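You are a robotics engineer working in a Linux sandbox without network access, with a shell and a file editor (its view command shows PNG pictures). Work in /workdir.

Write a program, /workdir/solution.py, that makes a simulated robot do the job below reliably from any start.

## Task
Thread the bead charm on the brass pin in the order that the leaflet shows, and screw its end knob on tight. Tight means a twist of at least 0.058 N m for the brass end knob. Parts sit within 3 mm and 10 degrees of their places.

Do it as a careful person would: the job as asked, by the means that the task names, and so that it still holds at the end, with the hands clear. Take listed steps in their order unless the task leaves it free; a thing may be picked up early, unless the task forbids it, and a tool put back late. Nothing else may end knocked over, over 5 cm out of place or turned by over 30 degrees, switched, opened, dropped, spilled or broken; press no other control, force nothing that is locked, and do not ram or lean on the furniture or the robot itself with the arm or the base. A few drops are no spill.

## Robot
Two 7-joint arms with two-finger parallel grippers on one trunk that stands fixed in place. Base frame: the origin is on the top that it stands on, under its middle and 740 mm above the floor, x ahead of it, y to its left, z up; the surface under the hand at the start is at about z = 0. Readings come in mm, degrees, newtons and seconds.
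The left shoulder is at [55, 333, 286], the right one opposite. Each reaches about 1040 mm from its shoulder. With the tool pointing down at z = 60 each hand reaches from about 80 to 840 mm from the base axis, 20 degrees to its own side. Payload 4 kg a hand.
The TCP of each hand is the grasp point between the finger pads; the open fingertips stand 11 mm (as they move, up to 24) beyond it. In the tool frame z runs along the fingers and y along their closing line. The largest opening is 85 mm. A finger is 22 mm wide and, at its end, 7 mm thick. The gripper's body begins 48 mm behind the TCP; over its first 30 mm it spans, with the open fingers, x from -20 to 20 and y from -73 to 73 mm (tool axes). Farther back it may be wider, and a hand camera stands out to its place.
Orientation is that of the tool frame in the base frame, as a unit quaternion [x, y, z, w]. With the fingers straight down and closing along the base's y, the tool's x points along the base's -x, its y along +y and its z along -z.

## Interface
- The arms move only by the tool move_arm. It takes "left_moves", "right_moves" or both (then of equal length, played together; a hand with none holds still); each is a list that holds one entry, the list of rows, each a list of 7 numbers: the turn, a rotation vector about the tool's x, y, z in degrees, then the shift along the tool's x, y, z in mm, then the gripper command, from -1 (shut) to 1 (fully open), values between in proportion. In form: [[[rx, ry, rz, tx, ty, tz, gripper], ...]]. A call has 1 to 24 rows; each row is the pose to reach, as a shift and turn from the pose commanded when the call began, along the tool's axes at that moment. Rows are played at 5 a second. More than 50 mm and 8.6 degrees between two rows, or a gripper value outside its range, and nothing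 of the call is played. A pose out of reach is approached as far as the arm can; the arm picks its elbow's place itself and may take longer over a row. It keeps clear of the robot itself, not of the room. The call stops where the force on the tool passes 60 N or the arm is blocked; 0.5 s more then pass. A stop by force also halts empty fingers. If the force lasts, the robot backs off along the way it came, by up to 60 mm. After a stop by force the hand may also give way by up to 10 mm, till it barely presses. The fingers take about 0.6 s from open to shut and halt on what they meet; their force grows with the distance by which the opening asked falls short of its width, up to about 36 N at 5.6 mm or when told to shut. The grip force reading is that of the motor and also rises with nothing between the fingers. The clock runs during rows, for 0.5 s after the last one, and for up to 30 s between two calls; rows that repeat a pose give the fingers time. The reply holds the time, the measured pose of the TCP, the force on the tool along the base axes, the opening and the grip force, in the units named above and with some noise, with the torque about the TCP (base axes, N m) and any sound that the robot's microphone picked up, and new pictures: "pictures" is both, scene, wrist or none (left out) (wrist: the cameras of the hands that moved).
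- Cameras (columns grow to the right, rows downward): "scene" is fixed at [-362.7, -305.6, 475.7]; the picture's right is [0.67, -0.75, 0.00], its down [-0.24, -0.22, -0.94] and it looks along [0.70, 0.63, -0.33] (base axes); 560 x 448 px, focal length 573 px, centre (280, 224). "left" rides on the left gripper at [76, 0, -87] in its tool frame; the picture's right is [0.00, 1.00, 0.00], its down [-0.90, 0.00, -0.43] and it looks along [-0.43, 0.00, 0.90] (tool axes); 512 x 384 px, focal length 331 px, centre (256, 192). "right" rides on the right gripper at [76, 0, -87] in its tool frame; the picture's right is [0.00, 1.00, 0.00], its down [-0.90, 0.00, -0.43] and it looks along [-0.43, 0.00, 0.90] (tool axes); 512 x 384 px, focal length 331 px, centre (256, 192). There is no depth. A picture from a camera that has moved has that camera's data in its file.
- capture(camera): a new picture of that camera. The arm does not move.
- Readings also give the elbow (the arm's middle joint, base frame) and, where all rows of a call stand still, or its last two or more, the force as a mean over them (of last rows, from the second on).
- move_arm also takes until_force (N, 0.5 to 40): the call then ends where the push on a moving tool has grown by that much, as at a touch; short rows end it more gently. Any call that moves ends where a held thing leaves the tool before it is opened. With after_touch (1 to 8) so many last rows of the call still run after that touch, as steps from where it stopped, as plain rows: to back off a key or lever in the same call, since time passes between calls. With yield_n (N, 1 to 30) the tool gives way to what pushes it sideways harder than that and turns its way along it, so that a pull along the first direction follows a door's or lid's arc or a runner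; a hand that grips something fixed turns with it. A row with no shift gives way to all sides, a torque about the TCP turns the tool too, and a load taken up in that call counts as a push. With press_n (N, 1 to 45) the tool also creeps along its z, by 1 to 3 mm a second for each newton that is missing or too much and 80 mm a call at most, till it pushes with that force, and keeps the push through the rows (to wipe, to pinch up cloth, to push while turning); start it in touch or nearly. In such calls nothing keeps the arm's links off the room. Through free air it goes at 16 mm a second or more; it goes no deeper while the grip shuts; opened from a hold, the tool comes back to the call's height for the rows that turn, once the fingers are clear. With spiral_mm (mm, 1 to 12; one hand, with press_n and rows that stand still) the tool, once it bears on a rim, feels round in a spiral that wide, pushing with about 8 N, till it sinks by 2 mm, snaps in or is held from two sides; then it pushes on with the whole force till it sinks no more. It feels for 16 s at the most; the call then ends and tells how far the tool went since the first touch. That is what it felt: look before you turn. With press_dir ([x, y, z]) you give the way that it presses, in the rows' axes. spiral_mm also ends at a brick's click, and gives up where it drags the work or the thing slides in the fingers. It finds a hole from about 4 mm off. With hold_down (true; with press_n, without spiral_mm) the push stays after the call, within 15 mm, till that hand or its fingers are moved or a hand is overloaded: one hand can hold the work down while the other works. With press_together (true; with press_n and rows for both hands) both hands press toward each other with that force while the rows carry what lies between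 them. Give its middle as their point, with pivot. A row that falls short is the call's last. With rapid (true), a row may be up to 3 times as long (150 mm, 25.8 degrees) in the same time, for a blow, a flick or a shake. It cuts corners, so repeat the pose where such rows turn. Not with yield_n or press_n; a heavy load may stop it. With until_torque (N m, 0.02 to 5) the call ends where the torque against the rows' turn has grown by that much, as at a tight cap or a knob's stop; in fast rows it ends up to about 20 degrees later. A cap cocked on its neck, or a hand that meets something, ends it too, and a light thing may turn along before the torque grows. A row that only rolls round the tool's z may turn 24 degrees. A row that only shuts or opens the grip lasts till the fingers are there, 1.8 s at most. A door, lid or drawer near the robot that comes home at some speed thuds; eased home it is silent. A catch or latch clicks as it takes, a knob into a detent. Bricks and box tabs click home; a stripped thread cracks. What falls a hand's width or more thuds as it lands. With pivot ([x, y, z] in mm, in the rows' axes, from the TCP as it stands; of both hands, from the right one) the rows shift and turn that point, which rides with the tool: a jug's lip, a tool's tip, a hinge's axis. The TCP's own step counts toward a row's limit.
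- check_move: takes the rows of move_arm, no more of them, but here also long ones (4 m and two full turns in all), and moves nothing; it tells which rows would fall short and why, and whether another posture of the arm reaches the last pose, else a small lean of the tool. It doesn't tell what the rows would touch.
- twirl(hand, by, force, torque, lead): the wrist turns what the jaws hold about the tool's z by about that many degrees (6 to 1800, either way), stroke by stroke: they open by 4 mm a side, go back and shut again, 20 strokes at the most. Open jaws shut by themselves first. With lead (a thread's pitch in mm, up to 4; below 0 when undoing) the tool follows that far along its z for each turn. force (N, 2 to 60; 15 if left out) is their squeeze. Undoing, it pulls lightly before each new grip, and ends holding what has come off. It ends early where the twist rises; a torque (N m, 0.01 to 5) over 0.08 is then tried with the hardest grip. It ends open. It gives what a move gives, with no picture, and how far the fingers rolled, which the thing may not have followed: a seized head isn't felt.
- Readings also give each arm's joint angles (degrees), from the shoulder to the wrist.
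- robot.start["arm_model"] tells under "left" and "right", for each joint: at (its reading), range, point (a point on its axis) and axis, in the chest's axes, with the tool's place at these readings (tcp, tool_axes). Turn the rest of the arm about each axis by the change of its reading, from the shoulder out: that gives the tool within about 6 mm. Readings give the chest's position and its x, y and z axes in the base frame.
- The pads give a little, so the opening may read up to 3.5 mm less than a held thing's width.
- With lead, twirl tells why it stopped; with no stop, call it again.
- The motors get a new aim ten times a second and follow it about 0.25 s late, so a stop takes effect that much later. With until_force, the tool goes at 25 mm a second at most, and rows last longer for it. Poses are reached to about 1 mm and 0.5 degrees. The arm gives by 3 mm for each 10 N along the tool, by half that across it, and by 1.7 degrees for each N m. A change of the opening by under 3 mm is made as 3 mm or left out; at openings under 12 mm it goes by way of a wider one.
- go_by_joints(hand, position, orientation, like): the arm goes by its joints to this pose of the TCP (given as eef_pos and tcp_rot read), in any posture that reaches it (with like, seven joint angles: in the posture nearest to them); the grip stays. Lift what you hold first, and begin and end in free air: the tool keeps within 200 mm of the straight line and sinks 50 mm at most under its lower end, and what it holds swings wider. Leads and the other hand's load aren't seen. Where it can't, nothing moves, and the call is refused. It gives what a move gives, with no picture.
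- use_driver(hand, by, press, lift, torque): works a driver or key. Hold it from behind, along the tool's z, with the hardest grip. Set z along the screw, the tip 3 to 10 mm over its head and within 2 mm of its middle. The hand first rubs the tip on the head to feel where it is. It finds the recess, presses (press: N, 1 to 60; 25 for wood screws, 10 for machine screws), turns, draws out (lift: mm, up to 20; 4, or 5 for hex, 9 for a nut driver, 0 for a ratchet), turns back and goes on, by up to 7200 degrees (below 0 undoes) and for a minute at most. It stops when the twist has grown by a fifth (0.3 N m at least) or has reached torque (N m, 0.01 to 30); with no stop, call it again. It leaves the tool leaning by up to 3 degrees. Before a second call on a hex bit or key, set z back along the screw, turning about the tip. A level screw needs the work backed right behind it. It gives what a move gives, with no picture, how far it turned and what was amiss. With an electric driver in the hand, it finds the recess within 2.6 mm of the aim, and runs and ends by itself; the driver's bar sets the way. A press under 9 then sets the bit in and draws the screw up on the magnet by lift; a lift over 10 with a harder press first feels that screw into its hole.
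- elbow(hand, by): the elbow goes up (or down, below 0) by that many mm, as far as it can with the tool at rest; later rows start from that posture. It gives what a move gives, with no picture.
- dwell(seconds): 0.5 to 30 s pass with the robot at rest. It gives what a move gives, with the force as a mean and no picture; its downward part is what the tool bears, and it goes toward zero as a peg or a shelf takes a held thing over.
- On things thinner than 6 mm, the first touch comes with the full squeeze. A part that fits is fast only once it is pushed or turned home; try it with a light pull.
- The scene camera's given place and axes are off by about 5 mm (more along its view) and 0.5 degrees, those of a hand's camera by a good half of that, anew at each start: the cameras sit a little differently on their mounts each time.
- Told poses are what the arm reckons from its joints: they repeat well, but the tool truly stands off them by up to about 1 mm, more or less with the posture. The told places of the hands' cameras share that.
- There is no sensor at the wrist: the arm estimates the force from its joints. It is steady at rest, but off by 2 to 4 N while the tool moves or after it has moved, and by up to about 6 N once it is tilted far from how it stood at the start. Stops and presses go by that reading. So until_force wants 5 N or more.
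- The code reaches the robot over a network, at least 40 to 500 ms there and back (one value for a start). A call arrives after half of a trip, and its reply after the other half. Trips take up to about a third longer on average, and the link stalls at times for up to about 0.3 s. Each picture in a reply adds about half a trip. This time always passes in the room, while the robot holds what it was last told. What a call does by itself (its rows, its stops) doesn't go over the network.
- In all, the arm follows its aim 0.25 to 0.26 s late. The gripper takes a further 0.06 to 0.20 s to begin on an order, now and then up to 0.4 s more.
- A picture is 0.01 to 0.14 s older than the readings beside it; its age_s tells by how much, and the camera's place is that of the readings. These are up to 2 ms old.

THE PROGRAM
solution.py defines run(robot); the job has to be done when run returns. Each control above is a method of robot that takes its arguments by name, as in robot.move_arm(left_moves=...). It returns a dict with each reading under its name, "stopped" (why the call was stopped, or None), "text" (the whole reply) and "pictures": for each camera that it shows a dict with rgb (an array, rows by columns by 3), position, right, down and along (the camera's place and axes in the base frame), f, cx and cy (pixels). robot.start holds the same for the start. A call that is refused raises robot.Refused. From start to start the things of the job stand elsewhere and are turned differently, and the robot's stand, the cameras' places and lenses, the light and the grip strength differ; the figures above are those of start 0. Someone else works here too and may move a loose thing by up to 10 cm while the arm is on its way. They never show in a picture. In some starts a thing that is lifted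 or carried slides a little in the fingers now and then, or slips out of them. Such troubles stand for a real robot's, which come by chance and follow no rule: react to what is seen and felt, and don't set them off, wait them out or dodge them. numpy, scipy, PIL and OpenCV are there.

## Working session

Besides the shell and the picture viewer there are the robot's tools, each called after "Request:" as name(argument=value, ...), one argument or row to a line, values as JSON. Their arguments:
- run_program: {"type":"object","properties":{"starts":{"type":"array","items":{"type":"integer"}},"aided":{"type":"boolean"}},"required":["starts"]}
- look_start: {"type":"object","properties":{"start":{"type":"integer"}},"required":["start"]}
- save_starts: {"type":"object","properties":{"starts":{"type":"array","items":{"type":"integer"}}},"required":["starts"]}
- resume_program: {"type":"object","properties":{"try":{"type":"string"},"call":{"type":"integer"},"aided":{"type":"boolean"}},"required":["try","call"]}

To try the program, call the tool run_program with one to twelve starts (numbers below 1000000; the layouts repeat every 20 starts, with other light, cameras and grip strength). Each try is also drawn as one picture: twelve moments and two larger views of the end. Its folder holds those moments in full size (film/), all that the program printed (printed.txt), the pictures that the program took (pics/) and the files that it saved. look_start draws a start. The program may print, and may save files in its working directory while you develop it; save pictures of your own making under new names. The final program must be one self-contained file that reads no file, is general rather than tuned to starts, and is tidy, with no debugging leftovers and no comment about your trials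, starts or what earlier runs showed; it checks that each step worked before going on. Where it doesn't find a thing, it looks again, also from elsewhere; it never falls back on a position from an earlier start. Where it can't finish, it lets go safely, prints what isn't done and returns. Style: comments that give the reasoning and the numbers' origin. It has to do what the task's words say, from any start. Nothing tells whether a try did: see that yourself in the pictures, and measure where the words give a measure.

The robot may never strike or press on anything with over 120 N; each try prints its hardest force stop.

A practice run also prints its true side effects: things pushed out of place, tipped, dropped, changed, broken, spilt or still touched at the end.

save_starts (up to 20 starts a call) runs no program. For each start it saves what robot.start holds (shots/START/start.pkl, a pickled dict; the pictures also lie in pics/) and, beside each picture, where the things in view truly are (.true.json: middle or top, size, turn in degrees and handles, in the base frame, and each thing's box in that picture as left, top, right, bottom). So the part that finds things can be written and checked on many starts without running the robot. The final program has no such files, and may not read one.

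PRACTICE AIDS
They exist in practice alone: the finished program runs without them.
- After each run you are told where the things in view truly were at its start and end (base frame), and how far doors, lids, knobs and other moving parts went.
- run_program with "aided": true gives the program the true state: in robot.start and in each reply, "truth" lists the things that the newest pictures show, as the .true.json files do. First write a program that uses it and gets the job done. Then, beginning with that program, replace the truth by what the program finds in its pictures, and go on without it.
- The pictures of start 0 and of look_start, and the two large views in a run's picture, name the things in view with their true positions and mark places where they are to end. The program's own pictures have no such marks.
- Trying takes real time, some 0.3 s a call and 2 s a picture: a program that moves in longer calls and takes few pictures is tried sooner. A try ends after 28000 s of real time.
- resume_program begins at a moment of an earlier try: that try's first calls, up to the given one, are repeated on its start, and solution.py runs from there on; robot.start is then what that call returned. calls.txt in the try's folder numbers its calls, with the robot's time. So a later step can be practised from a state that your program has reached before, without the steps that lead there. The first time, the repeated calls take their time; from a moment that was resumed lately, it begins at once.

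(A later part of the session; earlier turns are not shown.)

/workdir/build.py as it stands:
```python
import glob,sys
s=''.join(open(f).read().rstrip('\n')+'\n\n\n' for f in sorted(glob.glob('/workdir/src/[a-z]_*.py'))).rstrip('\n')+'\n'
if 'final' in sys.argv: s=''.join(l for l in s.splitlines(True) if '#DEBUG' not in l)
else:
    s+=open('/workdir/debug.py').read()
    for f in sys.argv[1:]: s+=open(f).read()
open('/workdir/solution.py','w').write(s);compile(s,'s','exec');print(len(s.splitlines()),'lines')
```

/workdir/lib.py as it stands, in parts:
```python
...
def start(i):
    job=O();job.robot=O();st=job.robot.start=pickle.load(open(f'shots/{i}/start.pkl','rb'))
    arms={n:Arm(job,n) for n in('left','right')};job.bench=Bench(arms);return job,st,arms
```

Request:
run_program(
  starts=[1010,1011,1012,1013,1014,1015,1016,1017,1018,1019,1022,1025],
)

```text
start 1010: the program ran to its end; ended at 714 s after 253 calls; force stops 0; side effects: none; picture: runs/030_start1010/film.png
truly, at the start (base frame, mm): large turquoise bead middle [213.0, 135.0, 8.0], turned -42.0 degrees; large china bead middle [297.0, 249.0, 10.0], turned -98.0 degrees; large agate bead middle [429.0, 114.0, 11.0], turned 33.0 degrees; large walnut bead middle [420.0, 239.0, 9.0], turned -158.0 degrees; large jade bead middle [382.0, 413.0, 10.0], turned 74.0 degrees; large amber bead middle [327.0, -54.0, 9.0], turned 12.0 degrees; large obsidian bead middle [470.0, 124.0, 7.0], turned -69.0 degrees; brass end knob middle [358.0, 165.0, 8.0], turned -52.0 degrees; bead board middle [330.0, 48.0, 8.0], turned -90.0 degrees; large quartz bead middle [278.0, 74.0, 21.0], turned -90.0 degrees; brass bead pin middle [320.0, 183.0, 86.0], turned -90.0 degrees; bobbin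 spindle middle [315.0, -186.0, 47.0], turned -90.0 degrees; crank handle middle [315.0, -232.0, 40.0], turned -90.0 degrees; axle thumb nut middle [258.0, -184.0, 19.0], turned -90.0 degrees; leaflet middle [600.0, 185.0, 133.0], turned -89.0 degrees; large glass bead middle [278.0, 292.0, 21.0], turned -90.0 degrees
truly, at the end (base frame, mm): large turquoise bead middle [320.0, 183.0, 37.0], turned 131.0 degrees; large china bead middle [321.0, 183.0, 55.0], turned -96.0 degrees; large agate bead middle [319.0, 183.0, 76.0], turned 62.0 degrees; large walnut bead middle [320.0, 183.0, 95.0], turned -147.0 degrees; large jade bead middle [320.0, 183.0, 114.0], turned -115.0 degrees; large amber bead middle [320.0, 183.0, 132.0], turned 13.0 degrees; large obsidian bead middle [320.0, 183.0, 149.0], turned -26.0 degrees; brass end knob middle [320.0, 183.0, 165.0], turned 1.0 degrees; leaflet middle [600.0, 185.0, 133.0], turned -89.0 degrees; brass bead pin middle [320.0, 183.0, 86.0], turned -88.0 degrees; crank handle middle [315.0, -232.0, 40.0], turned -90.0 degrees; drive wheel middle [421.0, -232.0, 26.0], turned -90.0 degrees; large amethyst bead middle [382.0, 344.0, 19.0], turned -90.0 degrees; bobbin spindle middle [315.0, -186.0, 47.0], turned -90.0 degrees; bare white bobbin middle [315.0, -278.0, 33.0], turned -90.0 degrees; bead board middle [330.0, 318.0, 8.0], turned -90.0 degrees
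The leaflet shows: turquoise bead, china bead, agate bead, walnut bead, jade bead, amber bead, obsidian bead, end knob
china bead: the fingers met something on the way down
The charm is threaded and its knob is tight.

start 1011: the program ran to its end; ended at 642 s after 252 calls; force stops 0; side effects: none; picture: runs/030_start1011/film.png
truly, at the start (base frame, mm): large turquoise bead middle [296.0, -28.0, 8.0], turned -21.0 degrees; large china bead middle [371.0, 428.0, 10.0], turned -108.0 degrees; large agate bead middle [405.0, 225.0, 11.0], turned 72.0 degrees; large walnut bead middle [477.0, 231.0, 9.0], turned -22.0 degrees; large jade bead middle [195.0, 322.0, 10.0], turned -33.0 degrees; large amber bead middle [433.0, 159.0, 9.0], turned 23.0 degrees; large obsidian bead middle [308.0, 327.0, 7.0], turned -136.0 degrees; brass end knob middle [219.0, -53.0, 8.0], turned -126.0 degrees; brass bead pin middle [320.0, 183.0, 86.0], turned -90.0 degrees; large quartz bead middle [278.0, 74.0, 21.0], turned -90.0 degrees; bead board middle [330.0, 48.0, 8.0], turned -90.0 degrees; large glass bead middle [349.0, 324.0, 21.0], turned -101.0 degrees; leaflet middle [612.0, 149.0, 133.0], turned -89.0 degrees; bead board middle [405.0, 339.0, 8.0], turned -101.0 degrees; large amethyst bead middle [461.0, 354.0, 19.0], turned -101.0 degrees; bobbin spindle middle [315.0, -186.0, 47.0], turned -90.0 degrees
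truly, at the end (base frame, mm): large turquoise bead middle [320.0, 182.0, 37.0], turned 146.0 degrees; large china bead middle [320.0, 183.0, 55.0], turned 71.0 degrees; large agate bead middle [320.0, 182.0, 76.0], turned 72.0 degrees; large walnut bead middle [320.0, 183.0, 95.0], turned 145.0 degrees; large jade bead middle [320.0, 183.0, 114.0], turned 35.0 degrees; large amber bead middle [320.0, 183.0, 132.0], turned 22.0 degrees; large obsidian bead middle [320.0, 183.0, 149.0], turned -38.0 degrees; brass end knob middle [320.0, 183.0, 165.0], turned -175.0 degrees; leaflet middle [612.0, 149.0, 133.0], turned -89.0 degrees; brass bead pin middle [320.0, 183.0, 86.0], turned -91.0 degrees; large glass bead middle [349.0, 324.0, 21.0], turned -101.0 degrees; large amethyst bead middle [461.0, 354.0, 19.0], turned -101.0 degrees; bead board middle [405.0, 339.0, 8.0], turned -101.0 degrees; spooler parts board middle [355.0, -232.0, 12.0], turned -90.0 degrees; large quartz bead middle [278.0, 74.0, 21.0], turned -90.0 degrees; bead board middle [330.0, 48.0, 8.0], turned -90.0 degrees
The leaflet shows: turquoise bead, china bead, agate bead, walnut bead, jade bead, amber bead, obsidian bead, end knob
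walnut bead: it is not in the fingers, which are 0.0 mm apart
The charm is threaded and its knob is tight.

start 1012: the program ran to its end; ended at 670 s after 257 calls; force stops 0; side effects: none; picture: runs/030_start1012/film.png
truly, at the start (base frame, mm): large turquoise bead middle [374.0, 143.0, 8.0], turned -139.0 degrees; large china bead middle [447.0, 61.0, 10.0], turned 44.0 degrees; large agate bead middle [461.0, 319.0, 11.0], turned -85.0 degrees; large walnut bead middle [370.0, -31.0, 9.0], turned -163.0 degrees; large jade bead middle [258.0, 135.0, 10.0], turned -35.0 degrees; large amber bead middle [224.0, -18.0, 9.0], turned 24.0 degrees; large obsidian bead middle [476.0, 220.0, 7.0], turned -1.0 degrees; brass end knob middle [237.0, 221.0, 8.0], turned 2.0 degrees; brass bead pin middle [320.0, 183.0, 86.0], turned -90.0 degrees; bead board middle [330.0, 48.0, 8.0], turned -90.0 degrees; large quartz bead middle [278.0, 74.0, 21.0], turned -90.0 degrees; large glass bead middle [278.0, 292.0, 21.0], turned -90.0 degrees; leaflet middle [613.0, 208.0, 133.0], turned -86.0 degrees; bobbin spindle middle [315.0, -186.0, 47.0], turned -90.0 degrees; bead board middle [330.0, 318.0, 8.0], turned -90.0 degrees; axle thumb nut middle [258.0, -184.0, 19.0], turned -90.0 degrees
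truly, at the end (base frame, mm): large turquoise bead middle [320.0, 183.0, 37.0], turned -59.0 degrees; large china bead middle [320.0, 183.0, 55.0], turned 50.0 degrees; large agate bead middle [320.0, 183.0, 76.0], turned -80.0 degrees; large walnut bead middle [320.0, 183.0, 95.0], turned -163.0 degrees; large jade bead middle [320.0, 183.0, 114.0], turned 125.0 degrees; large amber bead middle [320.0, 183.0, 132.0], turned 46.0 degrees; large obsidian bead middle [320.0, 183.0, 149.0], turned 0.0 degrees; brass end knob middle [320.0, 183.0, 165.0], turned -168.0 degrees; leaflet middle [613.0, 208.0, 133.0], turned -86.0 degrees; brass bead pin middle [320.0, 183.0, 86.0], turned -90.0 degrees; crank handle middle [315.0, -232.0, 40.0], turned -90.0 degrees; drive wheel middle [421.0, -232.0, 26.0], turned -90.0 degrees; large amethyst bead middle [382.0, 344.0, 19.0], turned -90.0 degrees; bobbin spindle middle [315.0, -186.0, 47.0], turned -90.0 degrees; bare white bobbin middle [315.0, -278.0, 33.0], turned -90.0 degrees; bead board middle [330.0, 318.0, 8.0], turned -90.0 degrees
The leaflet shows: turquoise bead, china bead, agate bead, walnut bead, jade bead, amber bead, obsidian bead, end knob
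The charm is threaded and its knob is tight.

start 1013: the program ran to its end; ended at 565 s after 231 calls; force stops 0; side effects: none; picture: runs/030_start1013/film.png
truly, at the start (base frame, mm): large turquoise bead middle [210.0, 184.0, 8.0], turned -104.0 degrees; large china bead middle [461.0, 82.0, 10.0], turned -163.0 degrees; large agate bead middle [461.0, 262.0, 11.0], turned 101.0 degrees; large walnut bead middle [243.0, 258.0, 9.0], turned 104.0 degrees; large jade bead middle [399.0, 372.0, 21.0], turned 93.0 degrees; large amber bead middle [296.0, 5.0, 9.0], turned 167.0 degrees; large obsidian bead middle [386.0, 176.0, 7.0], turned 50.0 degrees; brass end knob middle [458.0, 143.0, 8.0], turned 138.0 degrees; bead board middle [330.0, 98.0, 8.0], turned -90.0 degrees; large quartz bead middle [278.0, 124.0, 21.0], turned -90.0 degrees; brass bead pin middle [320.0, 233.0, 86.0], turned -90.0 degrees; bobbin spindle middle [315.0, -136.0, 47.0], turned -90.0 degrees; leaflet middle [616.0, 199.0, 133.0], turned -90.0 degrees; crank handle middle [315.0, -182.0, 40.0], turned -90.0 degrees; axle thumb nut middle [258.0, -134.0, 19.0], turned -90.0 degrees; large glass bead middle [305.0, 374.0, 21.0], turned -90.0 degrees
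truly, at the end (base frame, mm): large turquoise bead middle [320.0, 233.0, 37.0], turned 86.0 degrees; large china bead middle [320.0, 233.0, 55.0], turned -160.0 degrees; large agate bead middle [320.0, 233.0, 76.0], turned 98.0 degrees; large walnut bead middle [320.0, 233.0, 95.0], turned -44.0 degrees; large jade bead middle [320.0, 233.0, 114.0], turned 140.0 degrees; large amber bead middle [320.0, 233.0, 132.0], turned 176.0 degrees; large obsidian bead middle [320.0, 233.0, 149.0], turned 50.0 degrees; brass end knob middle [320.0, 233.0, 165.0], turned 97.0 degrees; leaflet middle [616.0, 199.0, 133.0], turned -90.0 degrees; brass bead pin middle [320.0, 233.0, 86.0], turned -88.0 degrees; crank handle middle [315.0, -182.0, 40.0], turned -90.0 degrees; drive wheel middle [421.0, -182.0, 26.0], turned -90.0 degrees; bead board middle [330.0, 98.0, 8.0], turned -90.0 degrees; bare white bobbin middle [315.0, -228.0, 33.0], turned -90.0 degrees; large quartz bead middle [278.0, 124.0, 21.0], turned -90.0 degrees; bobbin spindle middle [315.0, -136.0, 47.0], turned -90.0 degrees
The leaflet shows: turquoise bead, china bead, agate bead, walnut bead, jade bead, amber bead, obsidian bead, end knob
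The charm is threaded and its knob is tight.

start 1014: the program ran to its end; ended at 607 s after 236 calls; force stops 0; side effects: none; picture: runs/030_start1014/film.png
truly, at the start (base frame, mm): large turquoise bead middle [185.0, 64.0, 8.0], turned -74.0 degrees; large china bead middle [271.0, 422.0, 10.0], turned 18.0 degrees; large agate bead middle [438.0, 54.0, 11.0], turned -32.0 degrees; large walnut bead middle [458.0, 298.0, 9.0], turned 82.0 degrees; large jade bead middle [160.0, 346.0, 10.0], turned 43.0 degrees; large amber bead middle [358.0, -69.0, 9.0], turned 171.0 degrees; large obsidian bead middle [360.0, 215.0, 7.0], turned -133.0 degrees; brass end knob middle [270.0, 24.0, 19.0], turned 126.0 degrees; brass bead pin middle [320.0, 183.0, 86.0], turned -90.0 degrees; large amethyst bead middle [315.0, 335.0, 19.0], turned -98.0 degrees; large quartz bead middle [266.0, 64.0, 21.0], turned -88.0 degrees; bead board middle [319.0, 40.0, 8.0], turned -88.0 degrees; bead board middle [260.0, 316.0, 8.0], turned -98.0 degrees; large glass bead middle [205.0, 297.0, 21.0], turned -98.0 degrees; leaflet middle [592.0, 169.0, 133.0], turned -90.0 degrees; bobbin spindle middle [315.0, -186.0, 47.0], turned -90.0 degrees
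truly, at the end (base frame, mm): large turquoise bead middle [321.0, 183.0, 37.0], turned 97.0 degrees; large china bead middle [320.0, 183.0, 55.0], turned -168.0 degrees; large agate bead middle [320.0, 183.0, 76.0], turned -27.0 degrees; large walnut bead middle [320.0, 183.0, 95.0], turned 49.0 degrees; large jade bead middle [320.0, 183.0, 114.0], turned 165.0 degrees; large amber bead middle [320.0, 183.0, 132.0], turned 169.0 degrees; large obsidian bead middle [320.0, 183.0, 149.0], turned -56.0 degrees; brass end knob middle [320.0, 183.0, 165.0], turned 90.0 degrees; leaflet middle [592.0, 169.0, 133.0], turned -90.0 degrees; brass bead pin middle [320.0, 183.0, 86.0], turned -90.0 degrees; crank handle middle [315.0, -232.0, 40.0], turned -90.0 degrees; drive wheel middle [421.0, -232.0, 26.0], turned -90.0 degrees; bobbin spindle middle [315.0, -186.0, 47.0], turned -90.0 degrees; bare white bobbin middle [315.0, -278.0, 33.0], turned -90.0 degrees; large amethyst bead middle [315.0, 335.0, 19.0], turned -98.0 degrees; spooler parts board middle [355.0, -232.0, 12.0], turned -90.0 degrees
The leaflet shows: turquoise bead, china bead, agate bead, walnut bead, jade bead, amber bead, obsidian bead, end knob
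The charm is threaded and its knob is tight.

start 1015: the program ran to its end; ended at 683 s after 251 calls; force stops 0; side effects: none; picture: runs/030_start1015/film.png
truly, at the start (base frame, mm): large turquoise bead middle [258.0, 148.0, 8.0], turned -81.0 degrees; large china bead middle [184.0, 301.0, 10.0], turned -179.0 degrees; large agate bead middle [222.0, 312.0, 11.0], turned -120.0 degrees; large walnut bead middle [206.0, 23.0, 9.0], turned -35.0 degrees; large jade bead middle [458.0, 304.0, 10.0], turned -40.0 degrees; large amber bead middle [214.0, 93.0, 9.0], turned -125.0 degrees; large obsidian bead middle [303.0, 70.0, 7.0], turned -100.0 degrees; brass end knob middle [449.0, 258.0, 8.0], turned 53.0 degrees; large glass bead middle [278.0, 292.0, 21.0], turned -90.0 degrees; brass bead pin middle [320.0, 183.0, 86.0], turned -90.0 degrees; bead board middle [330.0, 318.0, 8.0], turned -90.0 degrees; large amethyst bead middle [382.0, 344.0, 19.0], turned -90.0 degrees; large quartz bead middle [316.0, 34.0, 21.0], turned -68.0 degrees; bead board middle [373.0, 29.0, 8.0], turned -68.0 degrees; leaflet middle [605.0, 67.0, 133.0], turned -91.0 degrees; bobbin spindle middle [315.0, -186.0, 47.0], turned -90.0 degrees
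truly, at the end (base frame, mm): large turquoise bead middle [320.0, 183.0, 37.0], turned 139.0 degrees; large china bead middle [320.0, 183.0, 55.0], turned -110.0 degrees; large agate bead middle [320.0, 183.0, 76.0], turned -44.0 degrees; large walnut bead middle [320.0, 183.0, 95.0], turned -28.0 degrees; large jade bead middle [320.0, 182.0, 114.0], turned -46.0 degrees; large amber bead middle [320.0, 183.0, 132.0], turned -126.0 degrees; large obsidian bead middle [320.0, 183.0, 149.0], turned 59.0 degrees; brass end knob middle [320.0, 183.0, 165.0], turned 8.0 degrees; brass bead pin middle [320.0, 183.0, 86.0], turned -90.0 degrees; leaflet middle [605.0, 67.0, 133.0], turned -91.0 degrees; crank handle middle [315.0, -232.0, 40.0], turned -90.0 degrees; drive wheel middle [421.0, -232.0, 26.0], turned -90.0 degrees; large amethyst bead middle [382.0, 344.0, 19.0], turned -90.0 degrees; bobbin spindle middle [315.0, -186.0, 47.0], turned -90.0 degrees; bare white bobbin middle [315.0, -278.0, 33.0], turned -90.0 degrees; bead board middle [330.0, 318.0, 8.0], turned -90.0 degrees
The leaflet shows: turquoise bead, china bead, agate bead, walnut bead, jade bead, amber bead, obsidian bead, end knob
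The charm is threaded and its knob is tight.

start 1016: the program ran to its end; ended at 625 s after 244 calls; force stops 0; side effects: none; picture: runs/030_start1016/film.png
truly, at the start (base frame, mm): large turquoise bead middle [348.0, 240.0, 8.0], turned -21.0 degrees; large china bead middle [431.0, 172.0, 10.0], turned -113.0 degrees; large agate bead middle [429.0, 116.0, 11.0], turned 151.0 degrees; large walnut bead middle [198.0, 397.0, 20.0], turned -63.0 degrees; large jade bead middle [140.0, 126.0, 10.0], turned -74.0 degrees; large amber bead middle [318.0, -19.0, 9.0], turned 139.0 degrees; large obsidian bead middle [392.0, 408.0, 7.0], turned 178.0 degrees; brass end knob middle [158.0, 27.0, 8.0], turned -154.0 degrees; bead board middle [284.0, 75.0, 8.0], turned -108.0 degrees; large amethyst bead middle [261.0, 404.0, 19.0], turned -62.0 degrees; large quartz bead middle [242.0, 115.0, 21.0], turned -108.0 degrees; brass bead pin middle [270.0, 233.0, 86.0], turned -90.0 degrees; large glass bead middle [193.0, 309.0, 21.0], turned -62.0 degrees; bead board middle [227.0, 357.0, 8.0], turned -62.0 degrees; leaflet middle [570.0, 227.0, 133.0], turned -92.0 degrees; bobbin spindle middle [265.0, -136.0, 47.0], turned -90.0 degrees
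truly, at the end (base frame, mm): large turquoise bead middle [270.0, 233.0, 37.0], turned 117.0 degrees; large china bead middle [270.0, 232.0, 55.0], turned -122.0 degrees; large agate bead middle [270.0, 233.0, 76.0], turned 157.0 degrees; large walnut bead middle [270.0, 232.0, 95.0], turned 27.0 degrees; large jade bead middle [270.0, 233.0, 114.0], turned 64.0 degrees; large amber bead middle [270.0, 233.0, 132.0], turned 137.0 degrees; large obsidian bead middle [270.0, 233.0, 149.0], turned 107.0 degrees; brass end knob middle [270.0, 233.0, 165.0], turned -165.0 degrees; leaflet middle [570.0, 227.0, 133.0], turned -92.0 degrees; brass bead pin middle [270.0, 233.0, 86.0], turned -89.0 degrees; drive wheel middle [371.0, -182.0, 26.0], turned -90.0 degrees; crank handle middle [265.0, -182.0, 40.0], turned -90.0 degrees; bare white bobbin middle [265.0, -228.0, 33.0], turned -90.0 degrees; large quartz bead middle [242.0, 115.0, 21.0], turned -108.0 degrees; bead board middle [284.0, 75.0, 8.0], turned -108.0 degrees; bobbin spindle middle [265.0, -136.0, 47.0], turned -90.0 degrees
The leaflet shows: turquoise bead, china bead, agate bead, walnut bead, jade bead, amber bead, obsidian bead, end knob
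The charm is threaded and its knob is tight.

start 1017: the program ran to its end; ended at 771 s after 307 calls; force stops 0; side effects: none; picture: runs/030_start1017/film.png
truly, at the start (base frame, mm): large turquoise bead middle [215.0, 251.0, 8.0], turned 148.0 degrees; large china bead middle [458.0, 390.0, 10.0], turned -54.0 degrees; large agate bead middle [410.0, 341.0, 11.0], turned -153.0 degrees; large walnut bead middle [225.0, 549.0, 9.0], turned 23.0 degrees; large jade bead middle [344.0, 620.0, 10.0], turned 41.0 degrees; large amber bead middle [406.0, 419.0, 9.0], turned -46.0 degrees; large obsidian bead middle [363.0, 323.0, 7.0], turned 73.0 degrees; brass end knob middle [261.0, 440.0, 8.0], turned 21.0 degrees; drive wheel middle [421.0, -32.0, 26.0], turned -90.0 degrees; bobbin spindle middle [315.0, 14.0, 47.0], turned -90.0 degrees; spooler parts board middle [355.0, -32.0, 12.0], turned -90.0 degrees; bead board middle [330.0, 248.0, 8.0], turned -90.0 degrees; brass bead pin middle [320.0, 383.0, 86.0], turned -90.0 degrees; leaflet middle [606.0, 353.0, 133.0], turned -92.0 degrees; large amethyst bead middle [382.0, 544.0, 19.0], turned -90.0 degrees; large quartz bead middle [278.0, 274.0, 21.0], turned -90.0 degrees
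truly, at the end (base frame, mm): large turquoise bead middle [321.0, 383.0, 37.0], turned -91.0 degrees; large china bead middle [320.0, 383.0, 55.0], turned -52.0 degrees; large agate bead middle [321.0, 383.0, 76.0], turned -153.0 degrees; large walnut bead middle [320.0, 383.0, 95.0], turned -56.0 degrees; large jade bead middle [320.0, 383.0, 114.0], turned -139.0 degrees; large amber bead middle [320.0, 383.0, 132.0], turned -37.0 degrees; large obsidian bead middle [320.0, 383.0, 149.0], turned -136.0 degrees; brass end knob middle [320.0, 383.0, 165.0], turned -175.0 degrees; leaflet middle [606.0, 353.0, 133.0], turned -92.0 degrees; bead board middle [330.0, 248.0, 8.0], turned -90.0 degrees; leaflet middle [619.0, -287.0, 133.0], turned -90.0 degrees; large quartz bead middle [278.0, 274.0, 21.0], turned -90.0 degrees; brass bead pin middle [320.0, 383.0, 86.0], turned -89.0 degrees; bobbin spindle middle [315.0, 14.0, 47.0], turned -90.0 degrees; bare white bobbin middle [315.0, -78.0, 33.0], turned -90.0 degrees; drive wheel middle [421.0, -32.0, 26.0], turned -90.0 degrees
The leaflet shows: turquoise bead, china bead, agate bead, walnut bead, jade bead, amber bead, obsidian bead, end knob
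end knob: the left arm did not get through: stopped in row 10 (left hand): the held thing left the tool; the commanded pose is now the measured one
end knob: the left arm did not get through: stopped in row 19 (left hand): the arm was blocked; the commanded pose is now the measured one
The charm is threaded and its knob is tight.

start 1018: the program ran to its end; ended at 620 s after 254 calls; force stops 0; side effects: none; picture: runs/030_start1018/film.png
truly, at the start (base frame, mm): large china bead middle [224.0, 376.0, 10.0], turned 36.0 degrees; large agate bead middle [225.0, 27.0, 11.0], turned -158.0 degrees; large walnut bead middle [443.0, 157.0, 9.0], turned -43.0 degrees; large jade bead middle [242.0, 150.0, 10.0], turned 148.0 degrees; large amber bead middle [227.0, -20.0, 9.0], turned -79.0 degrees; large obsidian bead middle [345.0, 404.0, 7.0], turned 22.0 degrees; brass bead pin middle [320.0, 183.0, 86.0], turned -90.0 degrees; bead board middle [330.0, 48.0, 8.0], turned -90.0 degrees; large quartz bead middle [278.0, 74.0, 21.0], turned -90.0 degrees; large amethyst bead middle [346.0, 336.0, 19.0], turned -83.0 degrees; large glass bead middle [249.0, 273.0, 21.0], turned -83.0 degrees; bead board middle [298.0, 305.0, 8.0], turned -83.0 degrees; leaflet middle [610.0, 196.0, 133.0], turned -87.0 degrees; bobbin spindle middle [315.0, -186.0, 47.0], turned -90.0 degrees; axle thumb nut middle [258.0, -184.0, 19.0], turned -90.0 degrees; crank handle middle [315.0, -232.0, 40.0], turned -90.0 degrees
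truly, at the end (base frame, mm): large turquoise bead middle [320.0, 184.0, 37.0], turned 122.0 degrees; large china bead middle [320.0, 184.0, 55.0], turned 174.0 degrees; large agate bead middle [321.0, 183.0, 76.0], turned -64.0 degrees; large walnut bead middle [320.0, 183.0, 95.0], turned -46.0 degrees; large jade bead middle [321.0, 183.0, 114.0], turned -63.0 degrees; large amber bead middle [321.0, 183.0, 132.0], turned -48.0 degrees; large obsidian bead middle [321.0, 183.0, 149.0], turned -157.0 degrees; brass end knob middle [320.0, 183.0, 165.0], turned -144.0 degrees; leaflet middle [610.0, 196.0, 133.0], turned -87.0 degrees; brass bead pin middle [320.0, 183.0, 86.0], turned -90.0 degrees; crank handle middle [315.0, -232.0, 40.0], turned -90.0 degrees; drive wheel middle [421.0, -232.0, 26.0], turned -90.0 degrees; bobbin spindle middle [315.0, -186.0, 47.0], turned -90.0 degrees; large amethyst bead middle [346.0, 336.0, 19.0], turned -83.0 degrees; bare white bobbin middle [315.0, -278.0, 33.0], turned -90.0 degrees; spooler parts board middle [355.0, -232.0, 12.0], turned -90.0 degrees
The leaflet shows: turquoise bead, china bead, agate bead, walnut bead, jade bead, amber bead, obsidian bead, end knob
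The charm is threaded and its knob is tight.

start 1019: the program ran to its end; ended at 649 s after 258 calls; force stops 0; side effects: none; picture: runs/030_start1019/film.png
truly, at the start (base frame, mm): large turquoise bead middle [426.0, 109.0, 8.0], turned 178.0 degrees; large china bead middle [467.0, 200.0, 10.0], turned 143.0 degrees; large agate bead middle [324.0, -12.0, 22.0], turned 8.0 degrees; large walnut bead middle [220.0, 281.0, 9.0], turned 79.0 degrees; large jade bead middle [209.0, 113.0, 10.0], turned 7.0 degrees; large amber bead middle [263.0, 144.0, 9.0], turned 100.0 degrees; large obsidian bead middle [200.0, 361.0, 7.0], turned 49.0 degrees; brass end knob middle [374.0, 219.0, 8.0], turned -151.0 degrees; large glass bead middle [278.0, 292.0, 21.0], turned -90.0 degrees; brass bead pin middle [320.0, 183.0, 86.0], turned -90.0 degrees; bead board middle [279.0, 2.0, 8.0], turned -95.0 degrees; large quartz bead middle [230.0, 33.0, 21.0], turned -95.0 degrees; bead board middle [330.0, 318.0, 8.0], turned -90.0 degrees; bobbin spindle middle [315.0, -186.0, 47.0], turned -90.0 degrees; large amethyst bead middle [382.0, 344.0, 19.0], turned -90.0 degrees; leaflet middle [610.0, 120.0, 133.0], turned -87.0 degrees
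truly, at the end (base frame, mm): large turquoise bead middle [320.0, 183.0, 37.0], turned -2.0 degrees; large china bead middle [319.0, 183.0, 55.0], turned -41.0 degrees; large agate bead middle [320.0, 183.0, 76.0], turned 10.0 degrees; large walnut bead middle [320.0, 183.0, 95.0], turned 135.0 degrees; large jade bead middle [319.0, 183.0, 114.0], turned 8.0 degrees; large amber bead middle [319.0, 183.0, 132.0], turned -21.0 degrees; large obsidian bead middle [319.0, 183.0, 149.0], turned 135.0 degrees; brass end knob middle [320.0, 183.0, 165.0], turned -133.0 degrees; brass bead pin middle [320.0, 183.0, 86.0], turned -90.0 degrees; leaflet middle [610.0, 120.0, 133.0], turned -87.0 degrees; large amethyst bead middle [382.0, 344.0, 19.0], turned -90.0 degrees; bead board middle [330.0, 318.0, 8.0], turned -90.0 degrees; large glass bead middle [278.0, 292.0, 21.0], turned -90.0 degrees; spooler parts board middle [355.0, -232.0, 12.0], turned -90.0 degrees; large quartz bead middle [230.0, 33.0, 21.0], turned -95.0 degrees; bead board middle [279.0, 2.0, 8.0], turned -95.0 degrees
The leaflet shows: turquoise bead, china bead, agate bead, walnut bead, jade bead, amber bead, obsidian bead, end knob
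The charm is threaded and its knob is tight.

start 1022: the program ran to its end; ended at 631 s after 259 calls; force stops 0; side effects: none; picture: runs/030_start1022/film.png
truly, at the start (base frame, mm): large turquoise bead middle [276.0, 244.0, 8.0], turned -21.0 degrees; large china bead middle [450.0, 200.0, 10.0], turned -78.0 degrees; large agate bead middle [194.0, 55.0, 11.0], turned 86.0 degrees; large walnut bead middle [404.0, 212.0, 9.0], turned 120.0 degrees; large jade bead middle [314.0, 371.0, 21.0], turned 88.0 degrees; large amber bead middle [345.0, 346.0, 9.0], turned -30.0 degrees; large obsidian bead middle [287.0, 169.0, 7.0], turned -31.0 degrees; brass end knob middle [434.0, 376.0, 8.0], turned 155.0 degrees; large amethyst bead middle [319.0, 409.0, 19.0], turned -106.0 degrees; brass bead pin middle [320.0, 233.0, 86.0], turned -90.0 degrees; bead board middle [262.0, 399.0, 8.0], turned -106.0 degrees; large glass bead middle [204.0, 388.0, 21.0], turned -106.0 degrees; bead board middle [330.0, 98.0, 8.0], turned -90.0 degrees; large quartz bead middle [278.0, 124.0, 21.0], turned -90.0 degrees; bobbin spindle middle [315.0, -136.0, 47.0], turned -90.0 degrees; crank handle middle [315.0, -182.0, 40.0], turned -90.0 degrees
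truly, at the end (base frame, mm): large turquoise bead middle [320.0, 233.0, 37.0], turned 97.0 degrees; large china bead middle [320.0, 233.0, 55.0], turned -83.0 degrees; large agate bead middle [320.0, 232.0, 76.0], turned 105.0 degrees; large walnut bead middle [320.0, 232.0, 95.0], turned 100.0 degrees; large jade bead middle [320.0, 233.0, 114.0], turned 98.0 degrees; large amber bead middle [320.0, 232.0, 132.0], turned -98.0 degrees; large obsidian bead middle [320.0, 232.0, 149.0], turned 169.0 degrees; brass end knob middle [320.0, 233.0, 165.0], turned 111.0 degrees; leaflet middle [602.0, 215.0, 133.0], turned -95.0 degrees; brass bead pin middle [320.0, 233.0, 86.0], turned -89.0 degrees; drive wheel middle [421.0, -182.0, 26.0], turned -90.0 degrees; bead board middle [330.0, 98.0, 8.0], turned -90.0 degrees; large quartz bead middle [278.0, 124.0, 21.0], turned -90.0 degrees; bobbin spindle middle [315.0, -136.0, 47.0], turned -90.0 degrees; spooler parts board middle [355.0, -182.0, 12.0], turned -90.0 degrees; large amethyst bead middle [319.0, 409.0, 19.0], turned -106.0 degrees
The leaflet shows: turquoise bead, china bead, agate bead, walnut bead, jade bead, amber bead, obsidian bead, end knob
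The charm is threaded and its knob is tight.

start 1025: the program ran to its end; ended at 646 s after 265 calls; force stops 0; side effects: none; picture: runs/030_start1025/film.png
truly, at the start (base frame, mm): large turquoise bead middle [212.0, 161.0, 8.0], turned 125.0 degrees; large china bead middle [395.0, 599.0, 10.0], turned 152.0 degrees; large agate bead middle [272.0, 437.0, 11.0], turned 133.0 degrees; large walnut bead middle [206.0, 256.0, 9.0], turned 150.0 degrees; large jade bead middle [229.0, 622.0, 10.0], turned 122.0 degrees; large amber bead middle [194.0, 336.0, 9.0], turned -141.0 degrees; large obsidian bead middle [436.0, 253.0, 18.0], turned 60.0 degrees; brass end knob middle [324.0, 427.0, 16.0], turned 4.0 degrees; crank handle middle [315.0, -32.0, 40.0], turned -90.0 degrees; bobbin spindle middle [315.0, 14.0, 47.0], turned -90.0 degrees; drive wheel middle [421.0, -32.0, 26.0], turned -90.0 degrees; bare white bobbin middle [315.0, -78.0, 33.0], turned -90.0 degrees; spooler parts board middle [355.0, -32.0, 12.0], turned -90.0 degrees; large quartz bead middle [304.0, 244.0, 21.0], turned -63.0 degrees; bead board middle [362.0, 244.0, 8.0], turned -63.0 degrees; large amethyst bead middle [382.0, 544.0, 19.0], turned -90.0 degrees
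truly, at the end (base frame, mm): large turquoise bead middle [320.0, 383.0, 37.0], turned -52.0 degrees; large china bead middle [321.0, 383.0, 55.0], turned -34.0 degrees; large agate bead middle [320.0, 383.0, 76.0], turned 98.0 degrees; large walnut bead middle [320.0, 383.0, 95.0], turned -99.0 degrees; large jade bead middle [319.0, 383.0, 114.0], turned -81.0 degrees; large amber bead middle [319.0, 383.0, 132.0], turned -33.0 degrees; large obsidian bead middle [319.0, 383.0, 149.0], turned 96.0 degrees; brass end knob middle [320.0, 383.0, 165.0], turned -53.0 degrees; bead board middle [362.0, 244.0, 8.0], turned -63.0 degrees; large quartz bead middle [304.0, 244.0, 21.0], turned -63.0 degrees; leaflet middle [619.0, -287.0, 133.0], turned -90.0 degrees; leaflet middle [590.0, 394.0, 133.0], turned -91.0 degrees; brass bead pin middle [320.0, 383.0, 86.0], turned -91.0 degrees; bobbin spindle middle [315.0, 14.0, 47.0], turned -90.0 degrees; bare white bobbin middle [315.0, -78.0, 33.0], turned -90.0 degrees; drive wheel middle [421.0, -32.0, 26.0], turned -90.0 degrees
The leaflet shows: turquoise bead, china bead, agate bead, walnut bead, jade bead, amber bead, obsidian bead, end knob
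The charm is threaded and its knob is tight.
```

```bash
cd /workdir; cmp solution.py final_v2.py && echo same; ls runs/030_start1017 runs/030_start1017/film; ls runs/030_start1017/pics | tr '\n' ' '; echo; for s in 1010 1011 1012 1013 1014 1015 1016 1017 1018 1019 1022 1025; do echo == $s; grep -n -i -E "blocked|leant|left the tool|heard|thud|force passed|twist|touch" runs/030_start$s/calls.txt | cut -c1-260; done
```

```text
same
runs/030_start1017:
calls.txt
film
film.png
pics
printed.txt
solution.py

runs/030_start1017/film:
00_0s.png
01_24s.png
02_51s.png
03_115s.png
04_150s.png
05_190s.png
06_247s.png
07_306s.png
08_384s.png
09_508s.png
10_646s.png
11_771s.png
000_left.json 000_left.png 000_right.json 000_right.png 000_scene.json 000_scene.png 025_left.json 025_left.png 027_left.json 027_left.png 031_left.json 031_left.png 035_left.json 035_left.png 037_left.json 037_left.png 041_left.json 041_left.png 044_left.json 044_left.png 056_left.json 056_left.png 057_right.json 057_right.png 066_right.json 066_right.png 070_left.json 070_left.png 079_left.json 079_left.png 080_right.json 080_right.png 089_right.json 089_right.png 093_left.json 093_left.png 102_left.json 102_left.png 103_right.json 103_right.png 110_right.json 110_right.png 115_left.json 115_left.png 125_left.json 125_left.png 126_right.json 126_right.png 135_right.json 135_right.png 141_left.json 141_left.png 151_left.json 151_left.png 152_right.json 152_right.png 161_right.json 161_right.png 164_left.json 164_left.png 173_left.json 173_left.png 174_right.json 174_right.png 182_right.json 182_right.png 186_left.json 186_left.png 196_left.json 196_left.png 197_right.json 197_right.png 204_right.json 204_right.png 207_left.json 207_left.png 222_left.json 222_left.png 229_left.json 229_left.png 232_left.json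 232_left.png 240_left.json 240_left.png 244_left.json 244_left.png 247_left.json 247_left.png 251_left.json 251_left.png 254_left.json 254_left.png 268_left.json 268_left.png 271_left.json 271_left.png 286_left.json 286_left.png 296_left.json 296_left.png 297_right.json 297_right.png 347_right.json 347_right.png 
== 1010
== 1011
== 1012
== 1013
== 1014
== 1015
== 1016
== 1017
== 1018
== 1019
== 1022
== 1025
```

View /workdir/runs/030_start1017/film.png

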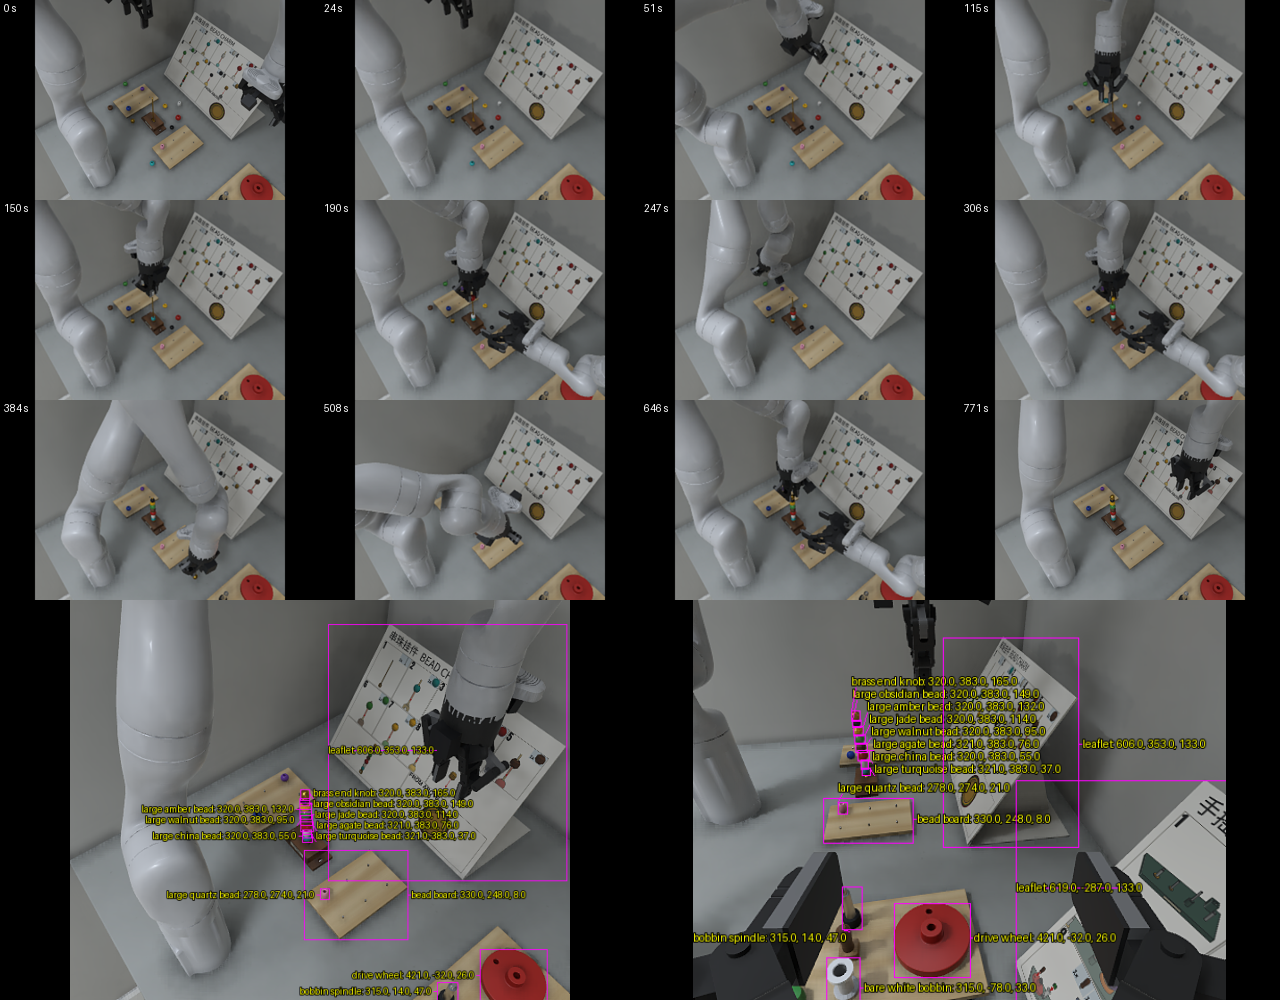

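```bash
cd /workdir && cat runs/030_start1017/printed.txt; sed -n 1,3p runs/030_start1017/calls.txt | cut -c1-300; awk 'NR>=205 && NR<=300' runs/030_start1017/calls.txt | cut -c1-200
```

```text
The leaflet shows: turquoise bead, china bead, agate bead, walnut bead, jade bead, amber bead, obsidian bead, end knob
end knob: the left arm did not get through: stopped in row 10 (left hand): the held thing left the tool; the commanded pose is now the measured one
end knob: the left arm did not get through: stopped in row 19 (left hand): the arm was blocked; the commanded pose is now the measured one
The charm is threaded and its knob is tight.
1 2.9 s go_by_joints
2 5.6 s go_by_joints
3 8.3 s go_by_joints
205 422.8 s move_arm
206 422.9 s capture
207 427.6 s move_arm
208 429.1 s move_arm
209 429.2 s capture
210 434.0 s move_arm
211 434.8 s move_arm
212 434.9 s capture
213 451.3 s move_arm
214 453.9 s move_arm
215 454.0 s capture
216 460.6 s move_arm
217 461.8 s move_arm
218 461.9 s capture
219 464.4 s move_arm
220 466.4 s move_arm
221 467.8 s move_arm
222 469.1 s move_arm
223 474.2 s move_arm
224 475.2 s move_arm
225 476.8 s move_arm
226 478.5 s move_arm
227 479.7 s move_arm
228 480.9 s move_arm
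229 482.4 s move_arm
230 487.0 s move_arm
231 487.1 s capture
232 493.3 s move_arm
233 494.3 s move_arm
234 494.4 s capture
235 497.4 s move_arm
236 499.4 s move_arm
237 500.8 s move_arm
238 502.8 s move_arm
239 507.8 s move_arm
240 511.4 s move_arm
241 513.2 s move_arm
242 514.6 s move_arm
243 516.0 s move_arm
244 517.2 s move_arm
245 519.4 s move_arm
246 525.4 s move_arm
247 526.4 s move_arm
248 526.5 s capture
249 528.8 s move_arm
250 530.7 s move_arm
251 532.1 s move_arm
252 533.4 s move_arm
253 538.2 s move_arm
254 539.2 s move_arm
255 540.0 s move_arm
256 543.3 s move_arm
257 543.4 s capture
258 543.5 s capture
259 544.6 s move_arm
260 546.3 s move_arm
261 555.2 s twirl
262 559.9 s move_arm
263 561.1 s move_arm
264 570.4 s twirl
265 575.0 s move_arm
266 576.2 s move_arm
267 585.2 s twirl
268 589.8 s move_arm
269 591.0 s move_arm
270 600.4 s twirl
271 605.0 s move_arm
272 606.2 s move_arm
273 615.7 s twirl
274 620.3 s move_arm
275 621.5 s move_arm
276 630.7 s twirl
277 635.4 s move_arm
278 636.4 s move_arm
279 645.6 s twirl
280 650.3 s move_arm
281 651.5 s move_arm
282 660.5 s twirl
283 665.1 s move_arm
284 666.4 s move_arm
285 675.6 s twirl
286 680.3 s move_arm
287 681.5 s move_arm
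288 690.8 s twirl
289 695.4 s move_arm
290 696.9 s move_arm
291 706.3 s twirl
292 711.0 s move_arm
293 712.3 s move_arm
294 721.5 s twirl
295 726.2 s move_arm
296 727.4 s move_arm
297 742.5 s twirl
298 745.6 s move_arm
299 757.4 s twirl
300 758.9 s move_arm
```

View /workdir/runs/030_start1017/film/09_508s.png

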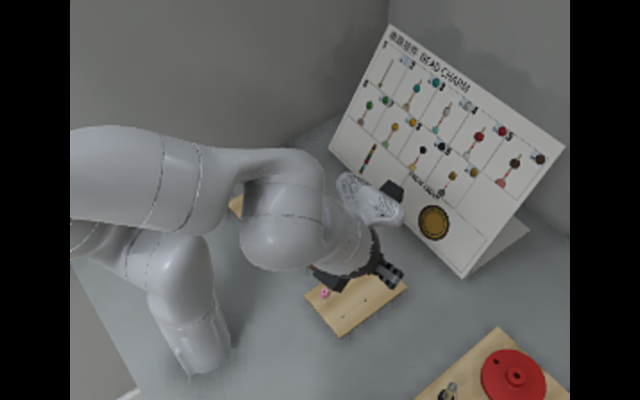

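```bash
cd /workdir && cat xres.py x3.py rp.py calls.py ed.py logv.py
```

```text
def resumed(robot, n_done, pin, right_at="watch"):
    job = Job(robot); job.left.yaw = 270; job.right.yaw = -78; job.right_at = right_at
    job.bench.pin = np.array(pin, float)
    job.left.go(raised(job.left.pose), opening=85, wait=3)
    robot.start["pictures"] = {n: robot.capture(camera=n)["pictures"][n] for n in ("left", "right")}
    job.done = BEADS[:n_done]; job.bench.stack += sum(k.height for k in job.done)
    stack = job.bench.stack; init = Bench.__init__
    def patched(self, arms): init(self, arms); self.stack = stack
    Bench.__init__ = patched
    job.calibrate(); job.place_right("park"); job.survey()
    return job
def run(robot):
    try:
        job = resumed(robot, 7, (320, 183))
        job.mount(KNOB)
        job.recover(); job.left_to_work(); job.go_home(job.left, HOMES["left"][0])
    finally:
        dump()
from lib import *
from PIL import Image
_j,_st,_arms=start(0)
_p=_st['pictures']['left'];_a=_arms['left']
CAM=_a.frame.T@np.array([_p['right'],_p['down'],_p['along']]).T; EYE=_a.frame.T@(np.array(_p['position'])-_a.tcp)
def pic(run,name,width=85.2,shift=np.zeros(3),turn=np.zeros(3)):
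    p=json.load(open(f'runs/{run}/pics/{name}.json'));p['rgb']=np.array(Image.open(f'runs/{run}/pics/{name}.png').convert('RGB'))
    a=O();a.frame=Rotation.from_matrix(np.array([p['right'],p['down'],p['along']]).T@CAM.T).as_matrix();a.tcp=np.array(p['position'])-a.frame@EYE
    a.width=width;a.camera_shift=shift;a.camera_turn=turn
    return View(p,a)
def names(run,hand='left'): return sorted(os.path.basename(f)[:-5] for f in glob.glob(f'runs/{run}/pics/*_{hand}.json'))
def survey(run):
    N=names(run);sh=camera_shift(pic(run,N[0]));sh=np.zeros(3) if sh is None else sh
    b=Bench(_arms)
    for k in range(1,5):
        b.pin=find_holder([pic(run,N[k],shift=sh)])
        if b.pin is not None: break
    V=[pic(run,n,shift=sh) for n in N[k+1:k+4]]
    b.wall,b.leaflet=find_wall(V,b.pin),find_leaflet(V,b.pin)
    def m(): b.pin=find_holder(V);b.set_boards(find_boards(V))
    m();turn=camera_turn(V,[find_parts(v,b) for v in V])
    for v in V:v.turn(turn)
    m();return b,V,sh,turn
if __name__=='__main__':
    print(EYE)
    for run in sys.argv[1:]:
        b,V,sh,turn=survey(run);print(run,b.pin,b.wall,b.leaflet,sh,np.degrees(turn),[find_tip(v,np.append(b.pin,PIN_TOP)) for v in V])
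import pickle,sys,numpy as np
np.set_printoptions(precision=0,suppress=True,linewidth=200)
class Any:
    def __init__(s,*a):pass
L=pickle.load(open(sys.argv[1]+'/log.pkl','rb'));a,b=float(sys.argv[2]),float(sys.argv[3])
for l in L:
    if l[0]=='call' and a<=l[3]['clock']<=b and l[1]!='capture':
        h=l[2].get('hand') or ('left' if 'left_moves' in l[2] else 'right');r=l[3]
        print(r['clock'],l[1][:4],h[0],np.array(r[h+'_eef_pos']).round(1).tolist(),np.array(r[h+'_joint angles']),'e',np.array(r[h+'_elbow']),'F',np.array(r[h+'_wrist_force']),r[h+'_width'],(r['stopped'] or '')[:50])
def sub(f,a,b,n=1):
    s=open(f).read();assert s.count(a)>=1,(f,a);open(f,'w').write(s.replace(a,b) if n==0 else s.replace(a,b,n))
def cut(f,a,b,new):
    s=open(f).read();i=s.index(a);j=s.index(b,i);open(f,'w').write(s[:i]+new+s[j:])
A,B,C,D,E,F='src/a_head.py src/b_arm.py src/c_bench.py src/d_sight.py src/e_plan.py src/f_job.py'.split()
from lib import *
from mont import mont,crop,bright
def load(run): return pickle.load(open(glob.glob(f'runs/{run}*')[0]+'/log.pkl','rb'))
def views(L): return [l for l in L if l[0]=='view']
def mk(l):
    a=O();a.__dict__.update(l[3]);p=dict(l[2]);p['rgb']=cv2.imdecode(p['rgb'],1);v=View(p,a);v.bgr=p['rgb'][...,::-1].copy();v.truth=l[4];v.clock=l[5];v.arm=a;return v
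if __name__=='__main__':
    V=views(load(sys.argv[1]));ims=[bright(mk(V[int(k)]).bgr,.8) for k in sys.argv[2:]]
    mont(ims,'v/l.png',min(3,len(ims)))
```

```bash
cd /workdir && cat > solution.py <<'E'
def run(robot):
    print(robot.start.get("text"))
    print({k: v for k, v in robot.start.items() if k.startswith("left") or k == "stopped"})
E
echo ok
```

```text
ok
```

Request:
resume_program(
  try="030_start1017",
  call=239,
)

```text
start 1017: the program ran to its end; ended at 508 s after 0 calls; force stops 0; side effects: charm knob is still touched; picture: runs/031_start1017/film.png
truly, at the start (base frame, mm): large turquoise bead middle [215.0, 251.0, 8.0], turned 148.0 degrees; large china bead middle [458.0, 390.0, 10.0], turned -54.0 degrees; large agate bead middle [410.0, 341.0, 11.0], turned -153.0 degrees; large walnut bead middle [225.0, 549.0, 9.0], turned 23.0 degrees; large jade bead middle [344.0, 620.0, 10.0], turned 41.0 degrees; large amber bead middle [406.0, 419.0, 9.0], turned -46.0 degrees; large obsidian bead middle [363.0, 323.0, 7.0], turned 73.0 degrees; brass end knob middle [261.0, 440.0, 8.0], turned 21.0 degrees; drive wheel middle [421.0, -32.0, 26.0], turned -90.0 degrees; bobbin spindle middle [315.0, 14.0, 47.0], turned -90.0 degrees; spooler parts board middle [355.0, -32.0, 12.0], turned -90.0 degrees; bead board middle [330.0, 248.0, 8.0], turned -90.0 degrees; brass bead pin middle [320.0, 383.0, 86.0], turned -90.0 degrees; leaflet middle [606.0, 353.0, 133.0], turned -92.0 degrees; large amethyst bead middle [382.0, 544.0, 19.0], turned -90.0 degrees; large quartz bead middle [278.0, 274.0, 21.0], turned -90.0 degrees
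truly, at the end (base frame, mm): large turquoise bead middle [321.0, 383.0, 37.0], turned -93.0 degrees; large china bead middle [320.0, 383.0, 55.0], turned -53.0 degrees; large agate bead middle [321.0, 383.0, 75.0], turned -154.0 degrees; large walnut bead middle [320.0, 383.0, 95.0], turned -58.0 degrees; large jade bead middle [320.0, 383.0, 114.0], turned -139.0 degrees; large amber bead middle [320.0, 384.0, 132.0], turned -38.0 degrees; large obsidian bead middle [320.0, 382.0, 149.0], turned -135.0 degrees; brass end knob middle [308.0, 191.0, 206.0], turned 159.0 degrees; large quartz bead middle [278.0, 274.0, 21.0], turned -90.0 degrees; bead board middle [330.0, 248.0, 8.0], turned -90.0 degrees; bobbin spindle middle [315.0, 14.0, 47.0], turned -90.0 degrees; brass bead pin middle [320.0, 383.0, 86.0], turned -90.0 degrees; crank handle middle [315.0, -32.0, 40.0], turned -90.0 degrees; spooler parts board middle [355.0, -32.0, 12.0], turned -90.0 degrees; leaflet middle [619.0, -287.0, 133.0], turned -90.0 degrees; drive wheel middle [421.0, -32.0, 26.0], turned -90.0 degrees
clock: 507.8
left_eef_pos: [295.3, 187.4, 224.8]
left_tcp_rot: [0.962, 0.083, 0.258, -0.022]
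left_wrist_force: [-3.1, 0.6, -0.2]
left_torque: [0.06, -0.24, -0.09]
left_width: 16.0
left_finger_force: 43.8
left_joint angles: [-25.6, -21.9, -65.0, 136.8, 5.7, 33.3, -55.4]
left_elbow: [-89.9, 268.0, 674.0]
right_eef_pos: [423.7, -221.0, 334.1]
right_tcp_rot: [0.586, 0.492, 0.493, -0.413]
right_wrist_force: [-3.6, 0.0, -0.1]
right_torque: [0.48, -0.09, -0.81]
right_width: 85.1
right_finger_force: 0.0
right_joint angles: [-25.4, 28.5, 8.5, 120.3, 112.6, -96.2, -27.4]
right_elbow: [240.1, -421.0, 655.0]
left joints allow a turn about the tool's z of: [270.0, -130.0]
chest position: [-0.0, -0.1, 285.7]
chest axes: [[1.0, 0.0, 0.0], [0.0, 1.0, 0.0], [0.0, 0.0, 1.0]]
stops so far: 1
{'stopped': None, 'left_eef_pos': [295.3, 187.4, 224.8], 'left_tcp_rot': [0.962, 0.083, 0.258, -0.022], 'left_wrist_force': [-3.1, 0.6, -0.2], 'left_torque': [0.06, -0.24, -0.09], 'left_width': 16.0, 'left_finger_force': 43.8, 'left_joint angles': [-25.6, -21.9, -65.0, 136.8, 5.7, 33.3, -55.4], 'left_elbow': [-89.9, 268.0, 674.0], "left joints allow a turn about the tool's z of": [270.0, -130.0]}
```

```bash
cd /workdir && python3 build.py && awk 'NR>=160 && NR<=206' runs/030_start1017/calls.txt | tr '\n' ';'
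```

```text
1599 lines
160 327.9 s move_arm;161 329.1 s move_arm;162 333.7 s move_arm;163 335.5 s move_arm;164 336.3 s move_arm;165 340.3 s move_arm;166 340.4 s capture;167 340.6 s capture;168 341.7 s move_arm;169 343.9 s move_arm;170 344.9 s move_arm;171 346.3 s move_arm;172 347.4 s move_arm;173 347.5 s capture;174 353.4 s move_arm;175 357.0 s move_arm;176 357.1 s capture;177 359.7 s move_arm;178 361.5 s move_arm;179 362.9 s move_arm;180 364.4 s move_arm;181 369.6 s move_arm;182 372.2 s move_arm;183 374.0 s move_arm;184 375.4 s move_arm;185 376.7 s move_arm;186 377.9 s move_arm;187 379.3 s move_arm;188 383.9 s move_arm;189 384.0 s capture;190 385.9 s move_arm;191 387.9 s move_arm;192 389.3 s move_arm;193 390.5 s move_arm;194 392.9 s move_arm;195 396.0 s move_arm;196 396.1 s capture;197 400.8 s move_arm;198 402.0 s move_arm;199 402.1 s capture;200 407.4 s move_arm;201 410.2 s go_by_joints;202 413.1 s go_by_joints;203 416.1 s go_by_joints;204 418.3 s go_by_joints;205 422.8 s move_arm;206 422.9 s capture;
```

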